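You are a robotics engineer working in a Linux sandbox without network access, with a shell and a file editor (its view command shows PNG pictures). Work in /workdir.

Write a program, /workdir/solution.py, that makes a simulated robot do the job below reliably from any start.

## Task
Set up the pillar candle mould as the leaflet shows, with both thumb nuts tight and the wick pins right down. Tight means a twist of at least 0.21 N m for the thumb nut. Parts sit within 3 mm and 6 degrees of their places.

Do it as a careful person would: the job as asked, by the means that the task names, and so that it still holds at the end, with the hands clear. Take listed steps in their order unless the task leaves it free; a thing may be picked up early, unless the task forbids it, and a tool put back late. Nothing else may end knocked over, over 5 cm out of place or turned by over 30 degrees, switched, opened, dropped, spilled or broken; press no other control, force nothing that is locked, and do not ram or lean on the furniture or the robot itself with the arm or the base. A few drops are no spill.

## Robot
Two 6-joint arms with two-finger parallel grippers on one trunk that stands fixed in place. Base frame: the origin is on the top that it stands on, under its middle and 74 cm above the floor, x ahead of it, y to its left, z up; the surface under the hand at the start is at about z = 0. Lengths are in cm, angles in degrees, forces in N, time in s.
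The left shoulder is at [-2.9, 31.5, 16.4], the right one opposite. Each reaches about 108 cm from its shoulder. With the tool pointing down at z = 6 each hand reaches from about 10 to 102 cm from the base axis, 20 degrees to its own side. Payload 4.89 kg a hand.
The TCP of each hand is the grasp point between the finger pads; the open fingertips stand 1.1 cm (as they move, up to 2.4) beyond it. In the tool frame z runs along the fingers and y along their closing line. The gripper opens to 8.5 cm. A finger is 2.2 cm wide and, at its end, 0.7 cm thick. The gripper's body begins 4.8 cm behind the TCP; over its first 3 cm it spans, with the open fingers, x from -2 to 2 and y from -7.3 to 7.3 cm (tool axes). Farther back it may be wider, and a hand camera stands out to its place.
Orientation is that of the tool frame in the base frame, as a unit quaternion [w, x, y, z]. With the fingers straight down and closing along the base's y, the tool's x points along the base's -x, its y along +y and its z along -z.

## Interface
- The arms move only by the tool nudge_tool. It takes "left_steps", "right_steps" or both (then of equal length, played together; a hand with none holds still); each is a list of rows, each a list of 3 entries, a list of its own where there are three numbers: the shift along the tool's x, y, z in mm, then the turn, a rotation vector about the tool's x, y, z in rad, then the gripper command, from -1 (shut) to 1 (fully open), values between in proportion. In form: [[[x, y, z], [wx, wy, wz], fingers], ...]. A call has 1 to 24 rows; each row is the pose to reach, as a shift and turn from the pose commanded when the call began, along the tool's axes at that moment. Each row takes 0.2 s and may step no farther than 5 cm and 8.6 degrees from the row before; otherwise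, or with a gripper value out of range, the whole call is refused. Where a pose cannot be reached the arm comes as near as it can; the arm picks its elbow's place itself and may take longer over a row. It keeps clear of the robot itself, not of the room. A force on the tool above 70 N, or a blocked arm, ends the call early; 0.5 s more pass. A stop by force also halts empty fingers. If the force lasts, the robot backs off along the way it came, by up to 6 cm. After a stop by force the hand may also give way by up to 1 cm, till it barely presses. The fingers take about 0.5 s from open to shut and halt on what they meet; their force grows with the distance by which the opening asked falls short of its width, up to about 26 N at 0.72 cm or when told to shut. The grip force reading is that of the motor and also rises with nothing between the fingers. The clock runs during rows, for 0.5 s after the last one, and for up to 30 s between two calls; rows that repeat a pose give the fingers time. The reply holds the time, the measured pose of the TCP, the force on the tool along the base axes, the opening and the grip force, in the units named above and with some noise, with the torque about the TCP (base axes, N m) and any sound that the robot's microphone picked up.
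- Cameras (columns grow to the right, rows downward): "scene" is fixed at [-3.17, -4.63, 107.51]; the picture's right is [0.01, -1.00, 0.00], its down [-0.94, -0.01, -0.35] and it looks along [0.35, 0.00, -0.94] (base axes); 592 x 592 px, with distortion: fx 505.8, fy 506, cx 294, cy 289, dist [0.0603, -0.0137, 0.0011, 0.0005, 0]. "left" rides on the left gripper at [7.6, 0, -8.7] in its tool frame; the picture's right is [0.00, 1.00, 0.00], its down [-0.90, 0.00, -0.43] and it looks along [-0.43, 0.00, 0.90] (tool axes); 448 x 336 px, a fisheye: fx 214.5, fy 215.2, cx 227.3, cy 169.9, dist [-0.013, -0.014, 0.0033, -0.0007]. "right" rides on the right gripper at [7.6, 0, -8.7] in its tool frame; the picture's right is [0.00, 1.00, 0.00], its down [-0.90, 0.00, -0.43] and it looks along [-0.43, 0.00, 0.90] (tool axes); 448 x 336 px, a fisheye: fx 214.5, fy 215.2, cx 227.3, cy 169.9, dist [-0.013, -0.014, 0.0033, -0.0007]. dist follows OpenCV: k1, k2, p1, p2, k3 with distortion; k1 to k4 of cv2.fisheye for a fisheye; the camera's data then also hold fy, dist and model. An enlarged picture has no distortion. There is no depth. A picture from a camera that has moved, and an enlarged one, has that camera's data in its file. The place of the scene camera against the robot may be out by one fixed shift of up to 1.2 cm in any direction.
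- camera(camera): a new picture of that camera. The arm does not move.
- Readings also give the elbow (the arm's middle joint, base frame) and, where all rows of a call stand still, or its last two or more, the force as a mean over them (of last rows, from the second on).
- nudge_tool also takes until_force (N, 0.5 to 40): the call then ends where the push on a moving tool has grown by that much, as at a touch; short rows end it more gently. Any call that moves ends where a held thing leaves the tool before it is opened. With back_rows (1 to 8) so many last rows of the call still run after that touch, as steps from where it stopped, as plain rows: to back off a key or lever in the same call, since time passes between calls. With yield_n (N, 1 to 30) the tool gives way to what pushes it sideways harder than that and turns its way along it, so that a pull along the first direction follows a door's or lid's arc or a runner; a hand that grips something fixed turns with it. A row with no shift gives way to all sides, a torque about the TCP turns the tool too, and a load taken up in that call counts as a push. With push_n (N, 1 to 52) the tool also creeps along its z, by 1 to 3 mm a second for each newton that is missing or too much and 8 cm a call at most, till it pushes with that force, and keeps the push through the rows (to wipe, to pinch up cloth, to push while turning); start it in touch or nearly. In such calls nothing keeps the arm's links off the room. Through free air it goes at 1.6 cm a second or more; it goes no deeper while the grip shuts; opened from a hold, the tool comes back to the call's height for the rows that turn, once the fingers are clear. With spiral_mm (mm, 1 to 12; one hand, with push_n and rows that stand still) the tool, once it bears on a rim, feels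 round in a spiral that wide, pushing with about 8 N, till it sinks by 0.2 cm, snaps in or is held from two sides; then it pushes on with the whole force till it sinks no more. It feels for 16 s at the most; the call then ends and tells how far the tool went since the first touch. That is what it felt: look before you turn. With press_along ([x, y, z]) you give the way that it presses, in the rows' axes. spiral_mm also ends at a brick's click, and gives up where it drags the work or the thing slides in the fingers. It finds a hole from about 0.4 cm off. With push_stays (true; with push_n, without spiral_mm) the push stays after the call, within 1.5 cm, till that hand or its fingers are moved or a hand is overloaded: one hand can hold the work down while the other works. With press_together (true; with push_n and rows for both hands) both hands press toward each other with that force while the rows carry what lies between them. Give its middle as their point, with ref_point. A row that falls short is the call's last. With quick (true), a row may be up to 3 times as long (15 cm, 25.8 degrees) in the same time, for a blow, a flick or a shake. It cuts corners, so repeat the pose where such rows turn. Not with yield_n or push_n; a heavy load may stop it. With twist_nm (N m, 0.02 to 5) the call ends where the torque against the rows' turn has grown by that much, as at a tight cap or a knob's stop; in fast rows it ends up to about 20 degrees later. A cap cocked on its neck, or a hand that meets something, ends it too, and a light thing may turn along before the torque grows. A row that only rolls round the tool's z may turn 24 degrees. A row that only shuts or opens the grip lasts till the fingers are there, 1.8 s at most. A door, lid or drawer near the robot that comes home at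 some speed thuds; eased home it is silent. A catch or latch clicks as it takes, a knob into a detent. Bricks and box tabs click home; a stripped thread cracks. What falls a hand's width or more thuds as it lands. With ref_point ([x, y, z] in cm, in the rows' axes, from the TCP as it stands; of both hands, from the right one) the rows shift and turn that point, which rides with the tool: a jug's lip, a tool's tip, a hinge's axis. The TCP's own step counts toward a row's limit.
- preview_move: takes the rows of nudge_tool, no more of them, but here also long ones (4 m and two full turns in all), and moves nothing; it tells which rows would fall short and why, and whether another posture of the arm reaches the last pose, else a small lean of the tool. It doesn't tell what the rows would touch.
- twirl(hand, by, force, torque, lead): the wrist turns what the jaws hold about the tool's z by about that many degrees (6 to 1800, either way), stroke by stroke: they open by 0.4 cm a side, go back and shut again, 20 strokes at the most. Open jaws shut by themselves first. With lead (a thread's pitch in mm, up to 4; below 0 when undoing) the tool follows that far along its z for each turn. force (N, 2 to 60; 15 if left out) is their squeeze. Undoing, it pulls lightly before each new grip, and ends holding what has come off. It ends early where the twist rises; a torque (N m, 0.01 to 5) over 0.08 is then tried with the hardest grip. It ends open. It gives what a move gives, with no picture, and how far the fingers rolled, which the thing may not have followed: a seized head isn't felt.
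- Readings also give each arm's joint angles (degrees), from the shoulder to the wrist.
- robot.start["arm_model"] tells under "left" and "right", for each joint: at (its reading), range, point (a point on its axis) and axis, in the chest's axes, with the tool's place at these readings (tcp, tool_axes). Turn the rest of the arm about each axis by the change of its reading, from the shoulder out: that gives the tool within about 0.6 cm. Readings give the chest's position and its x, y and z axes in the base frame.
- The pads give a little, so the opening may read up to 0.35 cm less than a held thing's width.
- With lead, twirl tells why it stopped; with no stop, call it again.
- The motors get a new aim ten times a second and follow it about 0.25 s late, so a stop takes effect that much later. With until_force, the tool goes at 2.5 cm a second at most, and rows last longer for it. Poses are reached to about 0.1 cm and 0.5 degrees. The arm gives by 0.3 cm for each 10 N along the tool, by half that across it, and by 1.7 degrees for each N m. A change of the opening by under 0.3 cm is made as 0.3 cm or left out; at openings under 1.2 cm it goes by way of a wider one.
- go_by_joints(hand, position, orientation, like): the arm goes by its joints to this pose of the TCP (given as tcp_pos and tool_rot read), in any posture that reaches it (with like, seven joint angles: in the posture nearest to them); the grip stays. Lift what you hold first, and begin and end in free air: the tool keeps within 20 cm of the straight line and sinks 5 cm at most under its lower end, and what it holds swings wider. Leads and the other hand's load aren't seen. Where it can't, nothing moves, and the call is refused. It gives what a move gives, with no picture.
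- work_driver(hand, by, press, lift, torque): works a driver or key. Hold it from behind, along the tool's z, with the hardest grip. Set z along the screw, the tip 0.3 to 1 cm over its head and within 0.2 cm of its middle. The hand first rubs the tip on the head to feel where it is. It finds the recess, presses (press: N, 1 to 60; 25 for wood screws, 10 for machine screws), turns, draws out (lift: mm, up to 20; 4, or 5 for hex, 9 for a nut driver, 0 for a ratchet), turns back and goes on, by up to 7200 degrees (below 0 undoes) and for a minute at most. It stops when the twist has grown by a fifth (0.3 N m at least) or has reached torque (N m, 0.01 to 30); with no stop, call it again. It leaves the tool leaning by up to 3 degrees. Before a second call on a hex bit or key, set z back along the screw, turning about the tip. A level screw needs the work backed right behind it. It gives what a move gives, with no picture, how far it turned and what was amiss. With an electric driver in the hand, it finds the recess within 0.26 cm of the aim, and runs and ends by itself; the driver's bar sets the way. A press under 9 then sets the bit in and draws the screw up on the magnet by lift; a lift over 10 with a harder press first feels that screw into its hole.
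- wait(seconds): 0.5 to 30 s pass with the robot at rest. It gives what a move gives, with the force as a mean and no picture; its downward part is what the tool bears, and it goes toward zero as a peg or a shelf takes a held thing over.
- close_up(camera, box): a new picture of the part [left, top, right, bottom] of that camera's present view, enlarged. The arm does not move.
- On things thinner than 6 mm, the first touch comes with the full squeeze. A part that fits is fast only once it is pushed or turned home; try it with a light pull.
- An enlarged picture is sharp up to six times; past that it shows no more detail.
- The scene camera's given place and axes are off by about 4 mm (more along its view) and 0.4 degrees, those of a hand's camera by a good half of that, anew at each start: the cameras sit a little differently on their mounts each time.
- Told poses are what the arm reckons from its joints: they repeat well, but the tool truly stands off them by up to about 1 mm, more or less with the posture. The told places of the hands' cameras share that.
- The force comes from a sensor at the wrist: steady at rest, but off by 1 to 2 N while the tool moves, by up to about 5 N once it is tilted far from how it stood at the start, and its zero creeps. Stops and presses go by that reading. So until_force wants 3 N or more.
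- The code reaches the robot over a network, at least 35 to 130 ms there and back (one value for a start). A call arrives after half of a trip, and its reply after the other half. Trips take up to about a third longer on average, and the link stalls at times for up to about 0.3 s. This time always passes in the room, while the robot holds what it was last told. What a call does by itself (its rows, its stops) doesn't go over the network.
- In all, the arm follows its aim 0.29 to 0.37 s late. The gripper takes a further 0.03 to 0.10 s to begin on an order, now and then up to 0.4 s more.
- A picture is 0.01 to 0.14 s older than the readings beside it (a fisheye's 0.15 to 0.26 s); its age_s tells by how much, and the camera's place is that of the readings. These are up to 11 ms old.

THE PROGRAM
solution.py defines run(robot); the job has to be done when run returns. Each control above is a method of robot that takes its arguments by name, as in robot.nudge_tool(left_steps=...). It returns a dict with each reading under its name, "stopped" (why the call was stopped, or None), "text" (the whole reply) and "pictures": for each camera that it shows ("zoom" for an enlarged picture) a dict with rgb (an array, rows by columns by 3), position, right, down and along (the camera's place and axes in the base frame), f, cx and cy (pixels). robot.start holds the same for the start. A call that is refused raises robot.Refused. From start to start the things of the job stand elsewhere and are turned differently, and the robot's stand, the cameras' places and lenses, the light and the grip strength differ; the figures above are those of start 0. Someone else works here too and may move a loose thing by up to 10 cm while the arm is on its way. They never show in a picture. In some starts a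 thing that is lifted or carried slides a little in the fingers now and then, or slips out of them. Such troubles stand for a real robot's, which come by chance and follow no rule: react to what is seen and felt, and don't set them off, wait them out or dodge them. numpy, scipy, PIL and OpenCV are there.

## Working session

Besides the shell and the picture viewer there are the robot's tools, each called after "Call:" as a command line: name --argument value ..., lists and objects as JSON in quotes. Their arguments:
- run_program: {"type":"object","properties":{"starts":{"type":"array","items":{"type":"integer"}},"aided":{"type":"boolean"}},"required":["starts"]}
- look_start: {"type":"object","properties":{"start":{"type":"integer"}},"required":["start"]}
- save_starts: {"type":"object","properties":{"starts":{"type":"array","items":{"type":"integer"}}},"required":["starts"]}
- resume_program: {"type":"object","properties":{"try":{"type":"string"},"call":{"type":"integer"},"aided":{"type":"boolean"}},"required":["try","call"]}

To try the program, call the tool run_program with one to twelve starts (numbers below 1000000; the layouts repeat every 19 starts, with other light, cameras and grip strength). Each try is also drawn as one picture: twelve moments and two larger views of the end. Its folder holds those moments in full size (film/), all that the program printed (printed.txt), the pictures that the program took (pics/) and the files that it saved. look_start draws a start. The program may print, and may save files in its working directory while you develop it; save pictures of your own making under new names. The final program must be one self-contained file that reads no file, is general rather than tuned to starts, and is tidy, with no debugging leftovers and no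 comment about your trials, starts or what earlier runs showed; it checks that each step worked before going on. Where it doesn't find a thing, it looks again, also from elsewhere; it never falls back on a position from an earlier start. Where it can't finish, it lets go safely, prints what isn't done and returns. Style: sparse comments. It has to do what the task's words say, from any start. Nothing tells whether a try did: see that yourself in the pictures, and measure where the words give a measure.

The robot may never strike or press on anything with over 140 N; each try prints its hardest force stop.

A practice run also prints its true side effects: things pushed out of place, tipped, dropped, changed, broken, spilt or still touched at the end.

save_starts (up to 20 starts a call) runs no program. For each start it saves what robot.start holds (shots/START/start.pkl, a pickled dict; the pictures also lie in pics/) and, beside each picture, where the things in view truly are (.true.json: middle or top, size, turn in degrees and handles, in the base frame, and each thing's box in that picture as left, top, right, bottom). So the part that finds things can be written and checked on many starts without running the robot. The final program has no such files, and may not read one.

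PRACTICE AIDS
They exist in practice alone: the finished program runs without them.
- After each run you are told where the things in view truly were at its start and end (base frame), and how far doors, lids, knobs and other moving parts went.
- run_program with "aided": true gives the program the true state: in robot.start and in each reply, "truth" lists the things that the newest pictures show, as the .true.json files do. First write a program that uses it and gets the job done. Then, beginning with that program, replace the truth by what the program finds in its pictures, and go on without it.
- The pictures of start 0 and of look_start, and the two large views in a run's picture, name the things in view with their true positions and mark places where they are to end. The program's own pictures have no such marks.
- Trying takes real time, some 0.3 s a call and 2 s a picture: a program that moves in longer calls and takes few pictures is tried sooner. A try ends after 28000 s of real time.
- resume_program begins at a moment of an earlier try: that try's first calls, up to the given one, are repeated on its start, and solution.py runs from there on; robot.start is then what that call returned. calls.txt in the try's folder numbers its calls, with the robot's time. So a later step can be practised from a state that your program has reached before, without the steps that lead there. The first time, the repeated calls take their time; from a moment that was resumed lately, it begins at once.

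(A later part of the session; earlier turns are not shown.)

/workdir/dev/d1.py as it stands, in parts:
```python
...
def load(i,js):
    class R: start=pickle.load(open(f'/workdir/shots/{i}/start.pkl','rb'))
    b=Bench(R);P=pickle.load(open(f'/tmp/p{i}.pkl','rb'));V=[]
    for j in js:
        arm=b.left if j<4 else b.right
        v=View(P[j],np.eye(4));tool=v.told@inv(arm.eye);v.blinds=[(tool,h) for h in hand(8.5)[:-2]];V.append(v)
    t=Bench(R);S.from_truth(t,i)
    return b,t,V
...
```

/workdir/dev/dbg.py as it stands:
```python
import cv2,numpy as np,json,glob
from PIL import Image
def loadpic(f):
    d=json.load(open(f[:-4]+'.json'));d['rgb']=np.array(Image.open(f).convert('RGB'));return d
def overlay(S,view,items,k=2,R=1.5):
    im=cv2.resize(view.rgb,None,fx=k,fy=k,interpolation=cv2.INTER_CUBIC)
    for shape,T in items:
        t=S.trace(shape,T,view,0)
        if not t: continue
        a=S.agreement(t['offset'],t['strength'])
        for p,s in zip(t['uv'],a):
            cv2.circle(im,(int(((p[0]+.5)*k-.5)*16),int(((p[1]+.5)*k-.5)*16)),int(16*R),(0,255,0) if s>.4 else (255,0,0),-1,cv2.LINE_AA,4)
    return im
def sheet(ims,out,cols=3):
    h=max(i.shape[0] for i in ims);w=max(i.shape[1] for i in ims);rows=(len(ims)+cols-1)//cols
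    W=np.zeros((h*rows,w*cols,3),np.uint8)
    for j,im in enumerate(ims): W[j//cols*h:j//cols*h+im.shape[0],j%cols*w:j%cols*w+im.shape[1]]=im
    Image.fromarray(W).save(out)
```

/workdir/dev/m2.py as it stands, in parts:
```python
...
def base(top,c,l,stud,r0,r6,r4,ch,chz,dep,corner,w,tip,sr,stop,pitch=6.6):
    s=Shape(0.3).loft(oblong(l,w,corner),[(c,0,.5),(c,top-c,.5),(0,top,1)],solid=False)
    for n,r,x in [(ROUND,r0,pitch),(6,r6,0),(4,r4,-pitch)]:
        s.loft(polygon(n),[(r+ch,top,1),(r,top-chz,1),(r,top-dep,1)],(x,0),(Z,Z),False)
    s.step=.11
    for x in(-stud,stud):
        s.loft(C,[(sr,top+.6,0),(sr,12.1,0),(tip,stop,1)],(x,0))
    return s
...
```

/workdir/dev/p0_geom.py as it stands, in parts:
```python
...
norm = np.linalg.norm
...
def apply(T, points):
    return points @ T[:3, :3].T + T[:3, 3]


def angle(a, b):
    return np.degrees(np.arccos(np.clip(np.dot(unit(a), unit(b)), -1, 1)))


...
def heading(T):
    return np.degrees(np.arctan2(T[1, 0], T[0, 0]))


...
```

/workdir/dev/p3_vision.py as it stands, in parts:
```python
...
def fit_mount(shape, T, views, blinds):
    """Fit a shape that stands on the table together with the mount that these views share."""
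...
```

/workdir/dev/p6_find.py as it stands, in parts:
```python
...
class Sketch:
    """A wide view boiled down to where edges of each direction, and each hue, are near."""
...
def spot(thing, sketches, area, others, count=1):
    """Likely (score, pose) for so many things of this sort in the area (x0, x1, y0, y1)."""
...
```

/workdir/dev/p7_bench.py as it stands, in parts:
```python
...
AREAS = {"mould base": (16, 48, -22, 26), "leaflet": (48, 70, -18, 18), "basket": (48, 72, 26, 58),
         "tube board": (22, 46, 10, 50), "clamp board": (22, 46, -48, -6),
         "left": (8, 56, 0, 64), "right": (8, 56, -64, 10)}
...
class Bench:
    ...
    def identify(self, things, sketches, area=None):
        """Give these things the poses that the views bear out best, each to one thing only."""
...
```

```bash
cd /workdir/dev; cat p8_job.py
```

```text
# ---------------------------------------------------------------- the job

HOVER = 5.0     # how far the hand stands off a grip before it goes in
PLAY = 1.2      # how much wider than a thing the fingers open
PITCHES = (0, 10, -10, 20, -20, 30, -30, 45, -45, 55, -55, 70, -70, 90, -90)
ATTEMPTS = 9
THREAD = 1.0    # mm a turn
TIGHT = 0.3     # N m


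class Stuck(Exception):
    """A step failed in all its attempts."""


def grip_for(thing, pitch):
    """The thing's pose in the tool frame when the hand takes it with this lean."""
    corner = 0.9 * np.clip(pitch / 30, -1, 1)
    rise = (1.1 - abs(corner)) * np.sin(np.radians(abs(pitch)))
    depth = np.clip(abs(pitch) / 45 - 1, 0, 1) * min(1.2, thing.width / 2 - 0.3)
    return inv(upright((0, 0, thing.low + rise), 0, pitch) @ shift(corner, 0, depth - tip(thing.width)))


def cheapest(options):
    return sorted(options, key=lambda option: option[0])


def lean(grip):
    """The angle between a held thing's axis and the fingers."""
    return angle(grip[:3, 2], -Z)


class Job(Bench):
    def __init__(self, robot):
        super().__init__(robot)
        self.attempt = self.misses = 0
        self.surveyed, self.tight, self.pressed = set(), set(), set()
        # For each part: where it sits on the base, and how far above that it begins to go in.
        xs = [m[3] for m in MOULDS]
        self.goals = {self.bar: (shift(z=RIM), STUD - RIM)}
        self.goals.update({t: (shift(x, 0, PLATE - RECESS), RECESS) for t, x in zip(self.seals, xs)})
        self.goals.update({t: (shift(x, 0, RIM - TUBE), 1.3) for t, x in zip(self.tubes, xs)})
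        self.goals.update({t: (shift(x, 0, STUD - NUT / 2), NUT / 2) for t, x in zip(self.nuts, STUDS)})
        self.goals.update({t: (shift(x, 0, RIM + BAR - SHANK), SHANK) for t, x in zip(self.pins, xs)})

    def ease(self, thing, T, grip, solids):
        """The room that the hand has to take or leave a thing at T; below zero it isn't free."""
        tool = T @ inv(grip)
        way = [tool @ shift(z=-k) for k in np.arange(0, HOVER + 0.5)] + [shift(z=3) @ tool]
        room = self.arm.clearance(way, solids + [(T, h, 0.02) for h in thing.shape.hulls], thing.width + PLAY)
        return min(room, self.arm.clearance([tool], solids, thing.width)) if room >= 0 else room

    def ways(self, thing, place, grip, but=(), count=1):
        """Of the poses that are the same as this place, the best for this grip, as (cost, pose)."""
        options = []
        for T in [place @ S for S in thing.twins]:
            tool = T @ inv(grip)
            q = self.arm.linkage.joints(tool) if tool[2, 2] < -0.45 else None
            if q is not None:
                options.append((angle(tool[:3, 2], -Z) / 20 + (abs(q[5]) / 150) ** 2, T))
        solids, found = self.solids(thing, *but), []
        for cost, T in cheapest(options):
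            if len(found) >= count and cost > found[count - 1][0]:
                break
            room = self.ease(thing, T, grip, solids)
            if room >= 0:
                found = cheapest(found + [(cost + 1 / (room + 0.5) - 1 / 3.5, T)])
        return found[:count]

    def seatings(self, thing, grip):
        if lean(grip) > (50 if thing in self.pins else 35):
            return []
        return self.ways(thing, self.base.pose @ self.goals[thing][0], grip, count=3)

    def plans(self, thing, to_seat, but=()):
        """Ways (cost, pose, grip) to take a thing, the best first."""
        found = []
        for pitch in PITCHES:
            grip, least = grip_for(thing, pitch), abs(pitch) / 20 + max(0, abs(pitch) - 45) / 5
            while found and found[0][0] < least:
                yield found.pop(0)
            takes = self.ways(thing, thing.pose, grip, but, 3)
            if takes and to_seat:
                least += min([5] + [cost for cost, _ in self.seatings(thing, grip)])
            found = cheapest(found + [(cost + least, T, grip) for cost, T in takes])
        yield from found

    def plan(self, thing, to_seat):
        """The best (pose, grip) to take a thing with that the arm can get to and away from."""
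        arm = self.arm
        for _, T, grip in islice(self.plans(thing, to_seat), 12):
            arm.opening, tool = thing.width + PLAY, T @ inv(grip)
            aloft = upright((36, 10 * arm.linkage.sign, 28))
            if (self.route(arm.tool, tool @ shift(z=-HOVER))
                    and (thing in self.pins or self.route(shift(z=1.5) @ tool, aloft, (thing, grip)))):
                return T, grip
        return None

    def fetch(self, thing, due):
        """Pick up a thing, or else a part that is in the way of it."""
        for arm in sorted(self.arms, key=lambda a: norm(thing.middle - a.linkage.shoulder) - 15 * (a is self.arm)):
            self.use(arm)
            plan = self.plan(thing, thing is due)
            if plan:
                return self.take(thing, *plan)
            ideal = list(islice(self.plans(thing, False, self.loose()), 3))
            for t in self.loose(thing):
                solids = [(t.pose, *solid) for solid in t.solids]
                if any(self.ease(thing, T, grip, solids) < 0 for _, T, grip in ideal):
                    plan = self.plan(t, False)
                    if plan:
                        return self.take(t, *plan)
        thing.lose()
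        raise Mishap(f"the hands can't get at the {thing.name}")

    def approach(self, thing, T, grip):
        """Bring the open fingers round a thing, looking at it on the way."""
        arm = self.arm
        thing.pose, arm.opening = T, thing.width + PLAY
        back = T @ inv(grip) @ shift(z=-HOVER)
        self.reach(shift(z=max(0, 15 - back[2, 3])) @ back, back)
        arm.rest()
        self.update(thing)
        if self.attempt < 4 and thing.seat is None:
            self.review(thing)
        for away in (HOVER, 0):
            if self.ease(thing, thing.pose, grip, self.solids(thing)) < -0.6:
                raise Mishap(f"no room round the {thing.name}")
            tool = thing.pose @ inv(grip)
            arm.go(tool @ shift(z=-max(away, 3)), 2.0)
            if not away and arm.feel(tool) and apart(arm.tool, tool)[0] > 0.3:
                raise Mishap(f"the fingers met something by the {thing.name}")
            arm.rest()
            self.update(thing, 0.2)
        arm.go(thing.pose @ inv(grip))

    def take(self, thing, T, grip):
        arm = self.arm
        self.approach(thing, T, grip)
        arm.load, arm.grip, thing.seat, self.misses = thing, grip, None, 0
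        arm.fingers(0)
        self.lift()

    def lift(self):
        """Go straight up till the hand and what it holds are clear."""
        arm, solids = self.arm, self.solids()
        load = arm.load and (arm.load, arm.grip)
        poses = [shift(z=k) @ arm.tool for k in np.arange(1.5, 13)]
        arm.go(next((T for T in poses if arm.clearance([T], solids, load=load, extra=0.3) >= 0), poses[0]), 1.2)

    def regard(self):
        """See how the held thing sits in the fingers."""
        arm, thing = self.arm, self.arm.load
        arm.rest()
        view = arm.look(thing, thing.pose, 1.2)
        squash = np.diag([1, min(1, arm.gap / thing.width) if thing in self.seals else 1, 1, 1])
        pivot = pose(inv(arm.grip)[:3, 3] + inv(arm.grip)[:3, 2] * 1.5)
        spin, fits = 1.5 * (thing.fold != ROUND), []
        for spread, reaches, handicap in [((0.2, 0.1, 0.2, 1.2, 3, spin), (0.5, 0.25, 0.1), 0),
                                          ((0.6, 0.1, 0.6, 2, 12, spin), (1.2, 0.6, 0.25, 0.1), 0.05)]:
            T, quality = fit(thing.shape, thing.pose @ squash, [view], spread, reaches, self.blinds(thing),
                             arm.tool[:3, :3], apply(thing.pose, pivot[:3, 3]))
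            fits.append((quality - handicap, T @ inv(squash)))
        quality, T = max(fits, key=lambda f: f[0])
        if quality > 0.3:
            thing.pose, arm.grip = T, inv(arm.tool) @ T

    def release(self):
        """Let go and draw back."""
        arm, thing = self.arm, self.arm.load
        arm.load = None
        arm.fingers(max(arm.gap, thing.width) + PLAY)
        arm.go(arm.tool @ shift(z=-HOVER), 1.5)
        arm.rest()

    def insert(self, thing, T):
        """Line the held thing up over its seat and push it home."""
        arm, entry = self.arm, self.goals[thing][1]
        seat = inv(self.base.pose) @ T
        for _ in range(5):
            self.regard()
            self.update(self.base, 0.3)
            T = self.base.pose @ seat
            if self.ease(thing, T, arm.grip, self.solids()) < -0.6:
                raise Mishap(f"the {thing.name} has shifted in the fingers")
            tool = shift(z=entry + 0.35) @ T @ inv(arm.grip)
            distance, degrees = apart(tool @ arm.grip, thing.pose)
            arm.go(tool, 1.0)
            if distance < 0.15 and degrees < 1.0:
                break
        self.misses += 1
        arm.feel(shift(z=-0.4) @ T @ inv(arm.grip))
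        for force in (15, 30, 48) if thing.kind in ("seal", "tube") else (8,):
            arm.press(-Z, force)
            short = thing.pose[2, 3] - T[2, 3]
            if short < 0.2 or short > entry - 0.1:
                break
        if not -0.5 < short < (2.0 if thing in self.pins else 0.22):
            raise Mishap(f"the {thing.name} didn't go in")
        self.release()
        thing.pose = T
        found, quality = self.watch(thing, (0.2, 0.2, 0.3, 2, 2, 3 * (thing.fold != ROUND)))
        if thing not in self.pins and (quality < SURE or not thing.alike(found, T, 0.3, 5)):
            thing.lose()
            raise Mishap(f"the {thing.name} isn't seated")
        thing.seat = seat

    def free_places(self, thing):
        """Spots with room all round, nearest first."""
        spots = np.mgrid[24:50:2.0, -20:52:2.0, :1].reshape(3, -1).T
        spots = spots[[min(norm((p - a.linkage.shoulder)[:2]) for a in self.arms) > 29 for p in spots]]
        room, radius = np.full(len(spots), 11.0), norm(thing.bounds.half[:2])
        for t in self.known():
            for hull, _ in t.solids:
                distance = hull.distance(apply(inv(t.pose), spots + Z * hull.centre[2] * (t.width is None)
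                                               + Z * t.middle[2] * (t.width is not None)))
                if t is self.boards[0]:
                    spots[distance < 0, 2] = BOARD
                    distance = np.where(np.abs(distance) > radius, np.inf, 0)
                room = np.minimum(room, distance)
        cost = norm(spots - thing.middle, axis=1) / 8 - room
        return [spots[k] for k in np.argsort(cost) if room[k] > radius + 2.5]

    def set_down(self):
        """Stand the held thing on a free spot, as upright as the grip allows."""
        arm, thing = self.arm, self.arm.load
        self.regard()
        spots = self.free_places(thing)[:40:4]
        tilts = {"pin": (87, -87, 60, -60), "tube": (0, 90, -90)}.get(thing.kind, (0, 30, -30, 60, -60, 75, -75))
        for tilt, at in product(tilts, spots):
            options = []
            for yaw in range(0, 360, 30):
                T = pose(at) @ turn(Z, yaw) @ turn(Y, tilt) @ pose(-thing.bounds.centre)
                T = thing.resting(T, at[2])
                tool = T @ inv(arm.grip)
                q = arm.linkage.joints(tool) if tool[2, 2] < -0.45 else None
                if q is not None:
                    options.append((apart(arm.tool, tool)[1] + abs(q[5]) / 2, T))
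            regrips = [grip_for(thing, pitch) for pitch in ((45, -45) if abs(tilt) > 80 else (0,))]
            for _, T in cheapest(options):
                if (self.ease(thing, T, arm.grip, self.solids()) > 0.5
                        and (0 < abs(tilt) < 80 or any(self.ways(thing, T, grip) for grip in regrips))
                        and self.travel(shift(z=1.5) @ T @ inv(arm.grip))):
                    self.regard()
                    arm.go(shift(z=0.8) @ T @ inv(arm.grip), 1.0)
                    arm.feel(shift(z=-0.6) @ T @ inv(arm.grip), 4)
                    self.release()
                    thing.pose = T
                    return self.update(thing) if tilt % 90 == 0 else thing.lose()
        raise Mishap(f"no place to put the {thing.name} down")

    def locate(self, thing):
        """Make sure that this thing, the base, and whatever went missing have a pose."""
        if not self.arm.load and thing.last is None and thing.pose is None:
            self.use(self.left if thing in self.parts[:6] else self.right)
        if not self.arm.load and self.arm not in self.surveyed:
            self.survey()
            self.surveyed.add(self.arm)
        for t in (self.base, *self.parts):
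            needed = t in (self.base, thing)
            if t.pose is None and (needed or t.last is not None):
                self.search(t)
                if t.pose is None and needed and not self.arm.load:
                    self.use(self.idle)
                    self.search(t)
                if t.pose is None and needed:
                    raise Mishap(f"the {t.name} is nowhere to be seen")
                t.last = None

    def install(self, thing):
        """One attempt to get a part onto its seat; tells whether it is there."""
        self.locate(thing)
        if not self.arm.load:
            swept = [t for t in self.loose() if t.middle[2] > 3.5 and t.kind == "tube"
                     and any(norm((t.middle - a.linkage.shoulder)[:2]) < 23.5 for a in self.arms)]
            self.fetch(swept[0] if swept else thing, thing)
        arm, entry = self.arm, self.goals[thing][1]
        for _, T in self.seatings(thing, arm.grip) if arm.load is thing and self.misses < 3 else ():
            if self.travel(shift(z=entry + 2) @ T @ inv(arm.grip)):
                self.insert(thing, T)
                return True
        self.set_down()
        return False

    def facing(self, thing, grip):
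        for _, T in self.ways(thing, thing.pose, grip):
            return T
        self.use(self.idle)
        raise Mishap(f"no room round the {thing.name}")

    def screw(self, nut, turns, torque=None):
        """Turn a nut on its stud; tells whether it has come down and taken the torque."""
        arm, grip = self.arm, grip_for(nut, 0)
        self.approach(nut, self.facing(nut, grip), grip)
        options = {"torque": torque} if torque else {}
        arm.read(self.robot.twirl(hand=arm.side, by=360 * turns, lead=THREAD, **options))
        stopped, arm.opening = arm.stopped or "", arm.gap
        arm.go(arm.tool @ shift(z=-HOVER), 1.5)
        arm.rest()
        nut.pose, quality = self.watch(nut, (0.1, 0.1, 0.3, 0.5, 0.5, 15))
        nut.seat = inv(self.base.pose) @ nut.pose
        return ("torque asked" if torque else "twist") in stopped

    def push_down(self, pin):
        """Press a pin home with the shut fingers; tells whether its head is on the bar."""
        arm = self.arm
        grip = inv(upright((0, 0, PIN)) @ shift(z=-tip(0)))
        T = self.facing(pin, grip)
        tool, arm.opening = T @ inv(grip), 0
        self.reach(shift(z=3) @ tool)
        arm.feel(shift(z=-0.4) @ tool)
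        arm.press(-Z, 48 if self.attempt else 35, 8)
        short = arm.tool[2, 3] - tool[2, 3]
        arm.opening = 4
        arm.go(shift(z=4) @ tool, 1.5)
        arm.rest()
        found, quality = self.watch(pin, (0.1, 0.1, 0.3, 0.5, 0.5, 0))
        return abs(short) < 0.2 and quality > SURE and pin.alike(found, T, 0.3, 6)

    def recover(self):
        """Get the hand clear after a mishap."""
        arm = self.arm
        try:
            arm.rest()
        except Mishap:
            pass
        if not arm.load and arm.opening < 1:
            arm.fingers(arm.gap + 3)
        self.lift()

    def persist(self, what, action, *arguments):
        """Repeat an action till it tells that it has worked."""
        troubled = False
        for self.attempt in range(ATTEMPTS):
            try:
                if troubled:
                    self.recover()
                troubled = False
                if action(*arguments):
                    return
            except (Mishap, self.robot.Refused) as mishap:
                print(f"{what}: {mishap}")
                troubled = True
        raise Stuck(what)

    def begin(self):
        self.arm = self.right
        self.use(self.left)
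        return True

    def build(self):
        self.persist("making room", self.begin)
        for thing in [*self.seals, *self.tubes, self.bar, *self.nuts]:
            self.persist("placing the " + thing.name, self.install, thing)
        first, second = self.nuts
        # The bar would jam on its studs if one nut were drawn down ahead of the other.
        self.persist("starting the thumb nut", lambda: self.screw(first, 4.5) or True)
        for nut, torque in [(second, None), (first, None), (second, TIGHT / 2),
                            (first, TIGHT), (second, TIGHT), (first, TIGHT)]:
            self.persist("tightening the thumb nut", self.screw, nut, 4, torque)
        for pin in self.pins:
            self.persist("placing the wick pin", self.install, pin)
            self.persist("pressing the wick pin", self.push_down, pin)

    def finish(self):
        if self.arm.load:
            self.set_down()
        self.park()
        return True


def run(robot):
    job = Job(robot)
    try:
        job.build()
        print("The mould is set up.")
    except Stuck as step:
        print(f"Not done: {step}.")
    job.persist("drawing back", job.finish)
```

```bash
cd /workdir; cat dev/vs.py; cat dev/runmock.sh; ls runs; ls runs/012* | head -20
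```

```text
import sys,glob
sys.path.insert(0,'/workdir/dev')
from dbg import *
run=glob.glob('/workdir/runs/'+sys.argv[1])[-1];ims=[]
H=int(sys.argv[2])
for n in sys.argv[3:]:
    for f in sorted(glob.glob(f'{run}/v{int(n):03d}_*.jpg')):
        im=np.array(Image.open(f));k=H/max(im.shape[:2]);im=cv2.resize(im,None,fx=k,fy=k,interpolation=cv2.INTER_AREA);cv2.putText(im,n,(4,18),0,.6,(255,255,0),2);ims.append(im)
sheet(ims,'/tmp/a.png',min(len(ims),max(1,1400//H)))
cd /workdir/dev
f(){ grep -v unreach | uniq -c | cut -c7-200 | sed 's/R:clba R:thnu[/0-9]* R:thnu[/0-9]* R:wipi[/0-9]* R:wipi[/0-9]* R:wipi.*/ok/'; }
( (timeout 500 python3 mock.py 0 1 2 3 4 5 6 7 8 9 2>&1;  SEED=1 timeout 200 python3 mock.py 5 7 12 14 15 16 2>&1) | f > /tmp/o1 & (timeout 500 python3 mock.py 10 11 12 13 14 15 16 17 18 2>&1; SEED=2 timeout 200 python3 mock.py 5 7 12 14 15 16 2>&1) | f > /tmp/o2; wait); cat /tmp/o1 /tmp/o2 | head -60
002_start2
003_start0
004_start0
005_start0
006_start0
007_start0
007_start1
007_start10
007_start12
007_start14
007_start15
007_start16
007_start3
007_start5
007_start7
008_start11
008_start9
009_start0
010_start0
011_start0
012_start0
013_start0
calls.txt
film
film.png
log.txt
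pics
printed.txt
solution.py
state.pkl
v001_0.jpg
v001_1.jpg
v001_2.jpg
v002_0.jpg
v003_0.jpg
v004_0.jpg
v005_0.jpg
v006_0.jpg
v007_0.jpg
v008_0.jpg
v009_0.jpg
v010_0.jpg
```

```bash
cd /workdir/dev; cat mock.py common.py d1.py d4.py; ls /tmp/p*.pkl; free -m; nproc
```

```text
from common import *
exec(open('/workdir/dev/x_aid.py').read().split('def note(')[0]+'def from_truth('+open('/workdir/dev/x_aid.py').read().split('def from_truth(')[1],S.__dict__)
def true_poses(i,job,rng=None):
    P={};th=[t for t in truth(i) if 'size' in t]
    names={'mould leaflet':'leaflet','laundry basket':'basket'}
    for t in th:
        name=names.get(t['name'],t['name'].replace(' mould tube',' tube'))
        for k in (job.base,*job.parts,*job.props):
            if k.name==name and k not in P:
                yaw=t['yaw']+(180 if k is job.base else 90 if k in job.props else 0);R=turn(Z,yaw);tl=t.get('tilt',0)
                P[k]=pose(t['centre'])@R@pose(-k.bounds.centre)
                if k in job.props or k is job.base:P[k][2,3]=0
                if tl>5:P[k]=(t,tl)
                break
    if job.boards[1] not in P: P[job.boards[1]]=pose(P[job.bar][:3,3]*[1,1,0]-[0,8,0])
    if job.boards[0] not in P:
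        c=P[job.boards[1]][:3,3];P[job.boards[0]]=pose((c[0],c[1]+57,0))
    for k,v in P.items():
        if isinstance(v,tuple):
            t,tl=v;c=np.array(t['centre'])
            if k.kind=='tube': R=turn(Z,np.random.default_rng(i+SEED).uniform(0,180) if SEED else t['yaw'])@turn(X,90)
            else:
                d=c[:2]-P[job.boards[0]][:2,3];d=np.array([np.sign(d[0]),0,0]) if abs(d[0])-14>abs(d[1])-12 else np.array([0,np.sign(d[1]),0])
                R=turn(np.cross(Z,d),tl)
            P[k]=pose(c)@R@pose(-k.bounds.centre)
    for k in job.props[:2]:
        if k not in P:P[k]=pose((57,0,0) if k.name=='leaflet' else (P[job.props[0]][0,3]+1.5,max(41.5,P[job.props[0]][1,3]+38),0))
    return P
class Robot:
    class Refused(Exception):pass
    def __init__(s,i):
        s.start=pickle.load(open(f'/workdir/shots/{i}/start.pkl','rb'));s.r={k:v for k,v in s.start.items()};s.t=0
    def nudge_tool(s,**k):
        j=s.job;a=j.arm;rows=k[a.side+'_steps'];last=np.eye(4)
        for d,w,g in rows:
            T=twist(np.r_[np.array(d)/10,w]);x=apart(last,T);assert x[0]<=5 and x[1]<=8.6,x;last=T
        T=a.tool@last;s.t+=.2*len(rows)+.5
        if 'until_force' in k and a.load: T=shift(z=.4)@T
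        if 'until_force' in k and a.opening==0 and not a.load: T=shift(z=.4)@T
        q=a.linkage.joints(T)
        if q is None: print('   unreachable',T[:3,3]);q=a.q
        x=Rotation.from_matrix(T[:3,:3]).as_quat()
        s.r.update({a.side+'_tcp_pos':T[:3,3].tolist(),a.side+'_tool_rot':[x[3],*x[:3]],a.side+'_joint angles':np.insert(q,2,0),a.side+'_finger_gap':a.load.width if a.load else a.opening})
        if a.load:s.P[a.load]=T@a.grip
        return s.r
    def wait(s,**k):s.t+=.5;return s.r
    def twirl(s,**k):return dict(s.r,stopped='the twist torque asked')
class M(Job):
    def watch(s,t,*a,**k):
        return t.twin(s.robot.P[t],t.pose) if t.seat is None and t.fold<30 and not t.flips else t.pose,.8
    def review(s,t):pass
    def regard(s):pass
    def glance(s,L,height=33):
        r=[1 for x,y,yaw in L if s.travel(upright((x,y,height),yaw))]
        if len(r)<len(L):s.o.append(f'views{len(r)}/{len(L)}')
        class K: view=types.SimpleNamespace()
        return [K for _ in r]
    def identify(s,things,sk,area=None):
        for t in things:
            if t.pose is None:t.pose=s.robot.P[t]
    def calibrate(s):
        at=np.r_[s.base.pose[:2,3].clip((24,-12),(38,10)),24]
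        for yaw in (0,100,-100):s.reach(upright(at,yaw*s.arm.linkage.sign))
        s.arm.calibrated=True
    def take(s,t,T,g):
        s.o.append(f'{"" if s.arm is s.left else "R:"}{t.name[:2]}{t.kind[:2]}'+(f'/{lean(g):.0f}' if lean(g)>1 else ''));Job.take(s,t,T,g)
    def set_down(s):
        t=s.arm.load;Job.set_down(s);s.o.append(f'>({t.middle[0]:.0f},{t.middle[1]:.0f})')
SEED=int(os.environ.get('SEED',0)) if (os:=__import__('os')) else 0
if __name__=='__main__':
  for i in map(int,sys.argv[1:]):
    r=Robot(i);j=r.job=M(r);r.P=true_poses(i,j);j.o=[];t0=time.time()
    try:j.build();j.persist('end',j.finish)
    except Stuck as e:print('STUCK',e)
    print(i,f'cpu {time.time()-t0:.0f} t {r.t:.0f}',' '.join(j.o),flush=True)
import types,pickle,sys,glob,json,time
S=types.ModuleType('S');exec(compile(''.join(open(f).read() for f in sorted(glob.glob('/workdir/dev/p[0-9]*.py'))),'/workdir/solution.py','exec'),S.__dict__)
globals().update({k:v for k,v in S.__dict__.items() if not k.startswith('__')})
from dbg import *
np.set_printoptions(precision=2,suppress=True,linewidth=170)
def panos(run):
    fs=sorted(glob.glob(f'/workdir/runs/{run}/pics/*zoom.png'))
    return [stitch([loadpic(f) for f in fs[i:i+6]]) for i in range(0,len(fs),6)]
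def truth(i):
    th={}
    for c in ['scene','left','right']:
        for t in json.load(open(f'/workdir/shots/{i%19}/pics/000_{c}.true.json'))['things']: th[(t['name'],tuple(t['centre']))]=t
    return list(th.values())
from common import *
exec(open('/workdir/dev/x_aid.py').read(),S.__dict__)
def load(i,js):
    class R: start=pickle.load(open(f'/workdir/shots/{i}/start.pkl','rb'))
    b=Bench(R);P=pickle.load(open(f'/tmp/p{i}.pkl','rb'));V=[]
    for j in js:
        arm=b.left if j<4 else b.right
        v=View(P[j],np.eye(4));tool=v.told@inv(arm.eye);v.blinds=[(tool,h) for h in hand(8.5)[:-2]];V.append(v)
    t=Bench(R);S.from_truth(t,i)
    return b,t,V
if __name__=='__main__':
  for i in map(int,sys.argv[1:]):
    b,t,V=load(i,(0,1,2));T,m,q=fit_mount(b.base.shape,t.base.pose,V,[])
    t0=time.time();K=[Sketch(v) for v in V];print(i,'mount q',round(q,2),'sk',round(time.time()-t0,1))
    for th,area,tilts,ks in [(t.base,(18,46,-18,24),[0],K[:1])]+[(x,(10,54,5,62),[0,*x.tilts[:1]],K) for x in t.seals+t.tubes]+[(t.boards[0],(24,44,12,46),[0],K),(t.props[2],(50,68,-14,14),[0],K),(t.props[3],(50,70,30,55),[0],K)]:
        t0=time.time();C=candidates(th,ks,area,tilts,5);t1=time.time()
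        o=[]
        for mer,T in C:
            T,q=fit(th.shape,T,[k.view for k in ks],(.5,.5,.4,5,5,8) if th.width else (.5,.5,.1,.1,.1,3),(.8,.4,.15))
            d=norm((apply(T,th.bounds.centre)-th.middle)[:2]) if th.pose is not None else -1
            o.append(f'{mer:.2f}/{q:.2f}/{d:.1f}/{angle(T[:3,2],Z):.0f}')
        print(f'  {th.name:15s} {t1-t0:.1f}s {time.time()-t1:.1f}s',' '.join(o))
from d1 import *
grid0=np.mgrid[8:56:.6,0:64:.6,:1].reshape(3,-1).T
for i in map(int,sys.argv[1:]):
    b,t,V=load(i,(0,1,2));fit_mount(b.base.shape,t.base.pose,V[:3],[])
    K=[Sketch(v) for v in V[:3]];t0=time.time()
    for th in t.tubes:
        o=[]
        for tilt in (0,90):
            for T in candidates(th,K,grid0,tilt,8):
                sp=(.5,.5,.5,5,5,8)
                T,q=fit(th.distant,T,V,sp,(.8,.4,.15));T,q=fit(th.distant,T,V,sp,(.4,.15))
                qs=[score(th.distant,T,[v],(),1.5) for v in V]
                o.append((score(th.distant,T,V,(),1.5),q,norm(apply(T,th.bounds.centre)-th.middle),angle(T[:3,2],Z),apply(T,th.bounds.centre),qs))
        o.sort(key=lambda x:-x[0])
        tr=[x for x in o if x[2]<.7][:1];fa=[x for x in o if x[2]>=.7][:2]
        f=lambda x:f'{x[0]:.2f}({x[1]:.2f}) d{x[2]:.1f} t{x[3]:.0f} {x[4].round().astype(int)} {(np.array(x[5])*100).astype(int)}'
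        print(i,th.name[:3],'TRUE',*map(f,tr),' FALSE',*map(f,fa),flush=True)
/tmp/p0.pkl
/tmp/p1.pkl
/tmp/p10.pkl
/tmp/p12.pkl
/tmp/p14.pkl
/tmp/p15.pkl
/tmp/p16.pkl
/tmp/p3.pkl
/tmp/p5.pkl
/tmp/p7.pkl
               total        used        free      shared  buff/cache   available
Mem:            3984         346        3647          13         211        3638
Swap:              0           0           0
2
```

```bash
cd /workdir/dev; cat > d5.py <<'EOF'
from d1 import *
for i in map(int,sys.argv[1:]):
    b,t,V=load(i,range(7));t0=time.time();o=[]
    K=[Sketch(v) for v in V[:4]]
    b.identify([b.base],K[:3])
    if b.base.pose is not None: fit_mount(b.base.shape,b.base.pose,V[:3],[])
    V[3].mount=V[0].mount
    b.identify(b.props,K);b.identify(b.parts[:6],K)
    b.arm=b.right;K=[Sketch(v) for v in V[4:]]
    b.identify(b.props,K);b.identify(b.parts[6:],K)
    T=[t.base,*t.parts,*t.props]
    for x in [b.base,*b.parts,*b.props]:
        c=[y for y in T if y.name==x.name and y.pose is not None]
        if x.pose is None:o.append(f'{x.name}:MISSING')
        elif c:
            d=min(norm(x.middle-y.middle) for y in c)
            if d>.5:o.append(f'{x.name}:{d:.1f}')
    print(i,f'{time.time()-t0:.0f}s',' '.join(o),flush=True)
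EOF
(python3 d5.py 0 1 3 5 7 > /tmp/o1 2>&1 & python3 d5.py 10 12 14 15 16 > /tmp/o2 2>&1; wait); cat /tmp/o1 /tmp/o2; cat /workdir/runs/012*/log.txt | tail -40 | cut -c1-260
```

```text
0 104s clamp bar:15.9 thumb nut:MISSING thumb nut:MISSING wick pin:MISSING wick pin:MISSING wick pin:MISSING
1 103s square seal:1.3
3 100s round seal:MISSING square seal:1.4
5 94s clamp bar:MISSING thumb nut:MISSING thumb nut:MISSING wick pin:MISSING wick pin:MISSING wick pin:MISSING
7 88s hexagonal seal:0.5 leaflet:0.6
10 106s 
12 104s clamp bar:13.9 thumb nut:MISSING wick pin:0.6 wick pin:0.6 wick pin:0.6 leaflet:0.6
14 102s clamp bar:1.3 thumb nut:MISSING thumb nut:MISSING wick pin:MISSING wick pin:MISSING wick pin:MISSING
15 98s mould base:0.7 clamp bar:0.7 thumb nut:MISSING thumb nut:MISSING wick pin:MISSING wick pin:MISSING wick pin:MISSING
16 89s round seal:MISSING hexagonal seal:0.9 thumb nut:0.6 wick pin:MISSING wick pin:MISSING wick pin:MISSING
[222 230s]     nudge_tool {'until_force': 6.0} -> stopped in row 9 (left hand): the force on the tool changed by as much as was asked; the commanded pose now lies on the row's line, as far along as the tool got |   
[222 230s] felt [-0.05 -0.03  0.09] [-1.   0.   1.1]
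[223 232s]     nudge_tool {'push_n': 15} -> None |   
[223 232s] pressed [-0.03 -0.05  0.06] [-3.4  2.8 14.1]
[224 234s] opened [27.86  2.92  9.27] [-1.2  0.   0.6]
[227 237s] #43 watch left square tube (27.81,2.87,1.71) yaw -39.4 tilt 0.1 q=0.74 moved [0.09 0.25] err [ 0.01 -0.14 -0.04] 
[247 259s] #44 mount right mould base (33.05,-1.11,-0.01) yaw -39.3 tilt 0.1 q=0.74 moved [0.16 0.11] err [ 0.05  0.08 -0.01] ('mount', array([-0.14, -0.3 ,  0.12, -0.01, -0.24, -0.1 ]))
[247 259s] take clamp bar 0.011410730308008044 0
[251 265s] #45 watch right clamp bar (35.88,-19.45,2.60) yaw -0.0 tilt 0.5 q=0.73 moved [0.09 0.52] err [0.08 0.05 0.  ] 
[256 271s] #46 watch right clamp bar (35.86,-19.45,2.59) yaw -0.1 tilt 0.1 q=0.78 moved [0.02 0.15] err [ 0.06  0.05 -0.01] 
[258 273s] gap 2.0 [-1.  -0.2  0.9]
[259 275s] put clamp bar 1.6344129365927706
[263 279s] #47 watch right clamp bar (33.06,-1.11,14.44) yaw -39.1 tilt 0.2 q=0.72 moved [0.05 0.18] err [ 0.06 -0.01  0.04] 
[263 279s]    grip change [-0.02  0.04  0.02 -0.05 -0.06  0.16]
[267 279s] #48 watch right mould base (33.04,-1.13,-0.01) yaw -39.3 tilt 0.0 q=0.85 moved [0.02 0.06] err [ 0.04  0.07 -0.01] 
[271 282s] #49 watch right clamp bar (33.08,-1.12,12.79) yaw -39.1 tilt 0.5 q=0.70 moved [0.03 0.17] err [ 0.08 -0.03 -0.01] 
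[271 282s]    grip change [ 0.02 -0.   -0.02  0.16 -0.04 -0.  ]
[275 282s] #50 watch right mould base (33.05,-1.14,-0.03) yaw -39.3 tilt 0.0 q=0.84 moved [0.03 0.05] err [ 0.04  0.06 -0.03] 
[277 284s] off [ 0.04 -0.01  2.52] [-0.7  0.2  0. ]
[278 288s]     nudge_tool {'until_force': 6.0} -> stopped in row 12 (right hand): the force on the tool changed by as much as was asked; the commanded pose now lies on the row's line, as far along as the tool got |   
[278 288s] felt [0.02 0.02 0.07] [-0.5  0.   0.7]
[279 289s]     nudge_tool {'push_n': 8} -> None |   
[279 289s] pressed [0.03 0.02 0.06] [-2.2 -1.3  8.3]
[280 291s] opened [33.05 -1.13 12.71] [-0.7  0.4  0.6]
[284 294s] #51 watch right clamp bar (33.05,-1.09,10.19) yaw -39.5 tilt 0.2 q=0.64 moved [0.09 0.35] err [ 0.05  0.01 -0.01] 
[284 294s] take thumb nut 0.27059741717318964 0
[287 298s] #52 watch right thumb nut (26.68,-30.42,1.18) yaw -44.8 tilt 0.3 q=0.70 moved [ 0.29 13.77] err [ 0.18 -0.02 -0.22] 
[291 304s] #53 watch right thumb nut (26.63,-30.44,1.26) yaw -45.7 tilt 0.1 q=0.81 moved [0.1  0.99] err [ 0.13 -0.04 -0.14] 
[293 307s] gap 2.72 [-1.   0.1  0.5]
[294 308s] put thumb nut 0.04340876204443489
[297 314s] #54 watch right thumb nut (24.30,6.29,14.24) yaw 49.7 tilt 0.3 q=0.75 moved [0.17 0.77] err [ 0.1   0.19 -0.16] 
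[297 314s]    grip change [-0.01  0.01 -0.17 -0.21  0.2  -0.71]
[299 314s] #55 watch right mould base (33.01,-1.14,0.05) yaw -39.3 tilt 0.2 q=0.63 moved [0.09 0.24] err [0.02 0.04 0.05] 
[302 317s] #56 watch right thumb nut (24.04,6.13,12.95) yaw 50.8 tilt 0.4 q=0.76 moved [0.05 0.23] err [ 0.15  0.13 -0.15] 
[302 317s]    grip change [-0.04  0.03  0.01 -0.02  0.21  0.07]
[304 317s] #57 watch right mould base (32.99,-1.11,0.07) yaw -39.3 tilt 0.3 q=0.62 moved [0.04 0.06] err [0.01 0.07 0.07] 
[306 319s] off [-0.03  0.    1.82] [-0.9 -0.2  0.2]
[307 321s]     nudge_tool {'until_force': 6.0} -> stopped in row 8 (right hand): the force on the tool changed by as much as was asked; the commanded pose now lies on the row's line, as far along as the tool got |   
[307 321s] felt [-0.02  0.04  0.35] [-0.8  0.6  0.6]
[307 321s] ready to twirl
```

```bash
cd /workdir/dev; cat > d6.py <<'EOF'
from d1 import *
for i in (0,1,5,12):
    P=pickle.load(open(f'/tmp/p{i}.pkl','rb'))
    print(i,len(P),[tuple(np.round(p['position']).astype(int).tolist()) for p in P])
b,t,V=load(0,range(7))
sheet([cv2.resize(v.rgb,None,fx=.45,fy=.45,interpolation=cv2.INTER_AREA) for v in V[4:]],'/tmp/a.png',3)
for x in t.parts[6:]:print(x.name,x.middle)
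EOF
python3 d6.py
```

```text
0 7 [(32, 0, 42), (32, 34, 42), (30, 14, 42), (32, 52, 42), (30, -28, 42), (32, -6, 42), (32, -15, 42)]
1 7 [(32, 0, 42), (32, 34, 42), (30, 15, 42), (32, 52, 42), (30, -28, 42), (32, -6, 42), (32, -16, 42)]
5 7 [(32, 0, 42), (32, 34, 42), (30, 14, 42), (32, 52, 42), (30, -28, 42), (32, -6, 42), (32, -16, 42)]
12 7 [(32, 0, 42), (32, 34, 42), (30, 14, 42), (32, 52, 42), (30, -28, 42), (32, -6, 42), (32, -16, 42)]
clamp bar [ 35.8 -19.5   3. ]
thumb nut [ 26.5 -30.4   2.2]
thumb nut [ 38.8 -27.5   2.2]
wick pin [ 31.7 -34.9   7.2]
wick pin [ 37.7 -34.9   7.2]
wick pin [ 43.7 -34.9   7.2]
```

View /tmp/a.png

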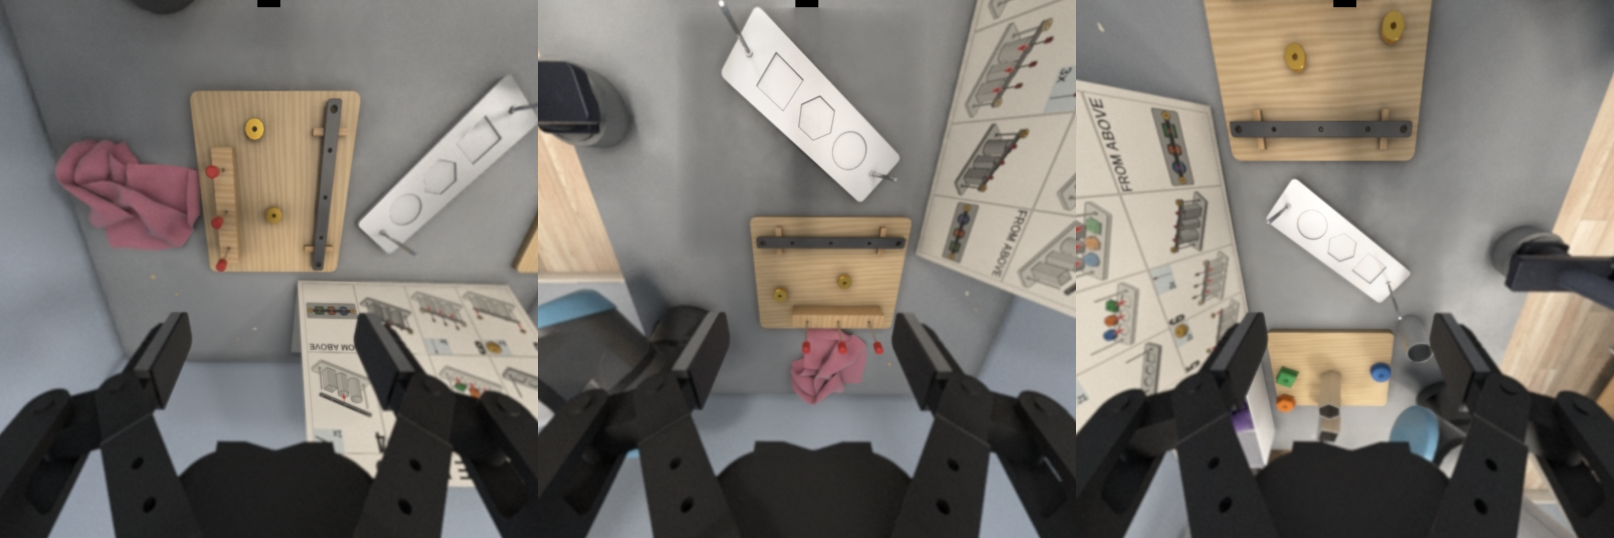

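```bash
cd /workdir/dev; cat > d6.py <<'EOF'
from d1 import *
for i in map(int,sys.argv[1:]):
    b,t,V=load(i,range(7));b.arm=b.right
    fit_mount(b.base.shape,t.base.pose,V[4:],[])
    K=[Sketch(v) for v in V[4:]]
    th=b.boards[1]
    f=sorted(spot(th,K,AREAS[th.name],[]),key=lambda f:-f[0])
    print(i,'bar',t.bar.middle,[f'{q:.2f} {T[:3,3].round(1)} {heading(T):.0f}' for q,T in f[:4]])
    for th in (b.bar,b.nuts[0],b.pins[0]):
        t0=time.time();f=sorted(spot(th,K,AREAS['right'],[],2),key=lambda f:-f[0])
        print('   ',th.name,f'{time.time()-t0:.0f}s',[f'{q:.2f} {apply(T,th.bounds.centre).round(1)} {angle(T[:3,2],Z):.0f}' for q,T in f[:5]])
EOF
(python3 d6.py 0 5 > /tmp/o1 2>&1 & python3 d6.py 12 16 > /tmp/o2 2>&1; wait); cat /tmp/o1 /tmp/o2
```

```text
0 bar [ 35.8 -19.5   3. ] ['0.81 [ 35.8 -27.4   0. ] -0', '0.64 [ 35.8 -27.4   0. ] 180', '0.48 [ 38.5 -27.4   0. ] -0', '0.34 [ 35.9 -30.    0. ] -180']
    clamp bar 34s ['0.66 [ 35.8 -19.4   3.1] 2', '0.65 [ 35.8 -19.4   3.1] 2', '0.54 [51.7 -9.8  0. ] 100', '0.53 [51.8 -7.1  0. ] 102', '0.53 [30.4 -5.6  0.7] 107']
    thumb nut 3s ['0.57 [ 38.8 -27.4   2.3] 0', '0.54 [ 38.8 -27.4   2.3] 0', '0.54 [ 38.8 -27.4   2.3] 0', '0.53 [ 38.8 -27.4   2.3] 0', '0.53 [ 26.5 -30.4   2.2] 0']
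    wick pin 2s ['0.49 [ 31.7 -35.1   7.3] 4', '0.40 [ 43.7 -34.8   7.2] 0', '0.37 [ 31.8 -35.2   5.5] 0', '0.30 [ 51.1 -31.9  -1.1] 101', '0.29 [ 49.8 -32.7   1.9] 88']
5 bar [ 30.8 -19.5   3. ] ['0.80 [ 30.8 -27.4  -0. ] -0', '0.62 [ 30.8 -27.4  -0. ] 180', '0.44 [ 30.8 -30.6  -0. ] -0', '0.35 [ 30.8 -30.   -0. ] 180']
    clamp bar 34s ['0.64 [ 30.8 -19.5   2.9] 4', '0.64 [ 30.8 -19.5   2.9] 4', '0.50 [32.4  1.5  0.9] 88', '0.49 [23.3 -0.1  0.7] 105', '0.48 [32.2  3.6  0.5] 88']
    thumb nut 4s ['0.56 [ 33.8 -27.5   2.1] 0', '0.55 [ 33.8 -27.5   2.1] 0', '0.55 [ 23.8 -27.4   2.2] 0', '0.55 [ 23.8 -27.4   2.2] 0', '0.54 [ 33.8 -27.5   2.1] 0']
    wick pin 1s ['0.38 [ 38.7 -35.3   7.1] 4', '0.36 [ 26.6 -34.9   7. ] 0', '0.34 [ 26.4 -35.3   5.5] 0', '0.33 [ 32.7 -35.3   5.5] 0']
12 bar [ 34.5 -17.2   3. ] ['0.81 [ 35.1 -25.1   0. ] 3', '0.68 [ 35.1 -25.1   0.1] -177', '0.44 [ 35.3 -28.1   0.1] 3', '0.42 [ 35.3 -28.1   0.1] -177']
    clamp bar 33s ['0.74 [ 34.6 -17.1   3.1] 0', '0.74 [ 34.6 -17.1   3.1] 0', '0.58 [52.7 -2.6  0.7] 73', '0.58 [52.9 -4.   0.3] 73', '0.57 [52.7  1.5  0.6] 74']
    thumb nut 3s ['0.67 [ 38.1 -24.9   2.2] 0', '0.66 [ 38.1 -24.9   2.2] 0', '0.65 [ 38.1 -24.9   2.2] 0', '0.63 [ 28.1 -25.5   2.2] 0', '0.63 [ 28.1 -25.5   2.2] 0']
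    wick pin 1s ['0.61 [ 31.4 -33.3   7.2] 6', '0.47 [ 37.4 -32.8   7.3] 4', '0.46 [ 31.4 -33.4   5.4] 4', '0.45 [ 43.4 -32.1   7.2] 0', '0.34 [ 49.  -28.2   2.6] 83']
16 bar [ 30.8 -14.5   3. ] ['0.82 [ 30.8 -22.4   0. ] -0', '0.71 [ 30.8 -22.4   0. ] 180', '0.43 [ 30.8 -25.4   0.1] -0', '0.41 [ 30.8 -25.3   0. ] 180']
    clamp bar 32s ['0.75 [ 30.8 -14.4   3.1] 3', '0.75 [ 30.8 -14.4   3.1] 3', '0.61 [47.6 -2.8  3.2] 67', '0.60 [47.7 -0.4  2.9] 67', '0.59 [47.8 -3.3  2.8] 67']
    thumb nut 3s ['0.67 [ 33.7 -22.4   2.3] 0', '0.67 [ 33.8 -22.4   2.3] 0', '0.65 [ 33.7 -22.4   2.3] 0', '0.65 [ 22.  -26.2   2.3] 0', '0.65 [ 22.  -26.2   2.3] 0']
    wick pin 1s ['0.54 [ 32.7 -29.8   7.2] 0', '0.52 [ 26.7 -29.7   7.3] 0', '0.48 [ 38.7 -29.8   7.2] 0', '0.27 [ 26.7 -29.8   5.5] 0']
```

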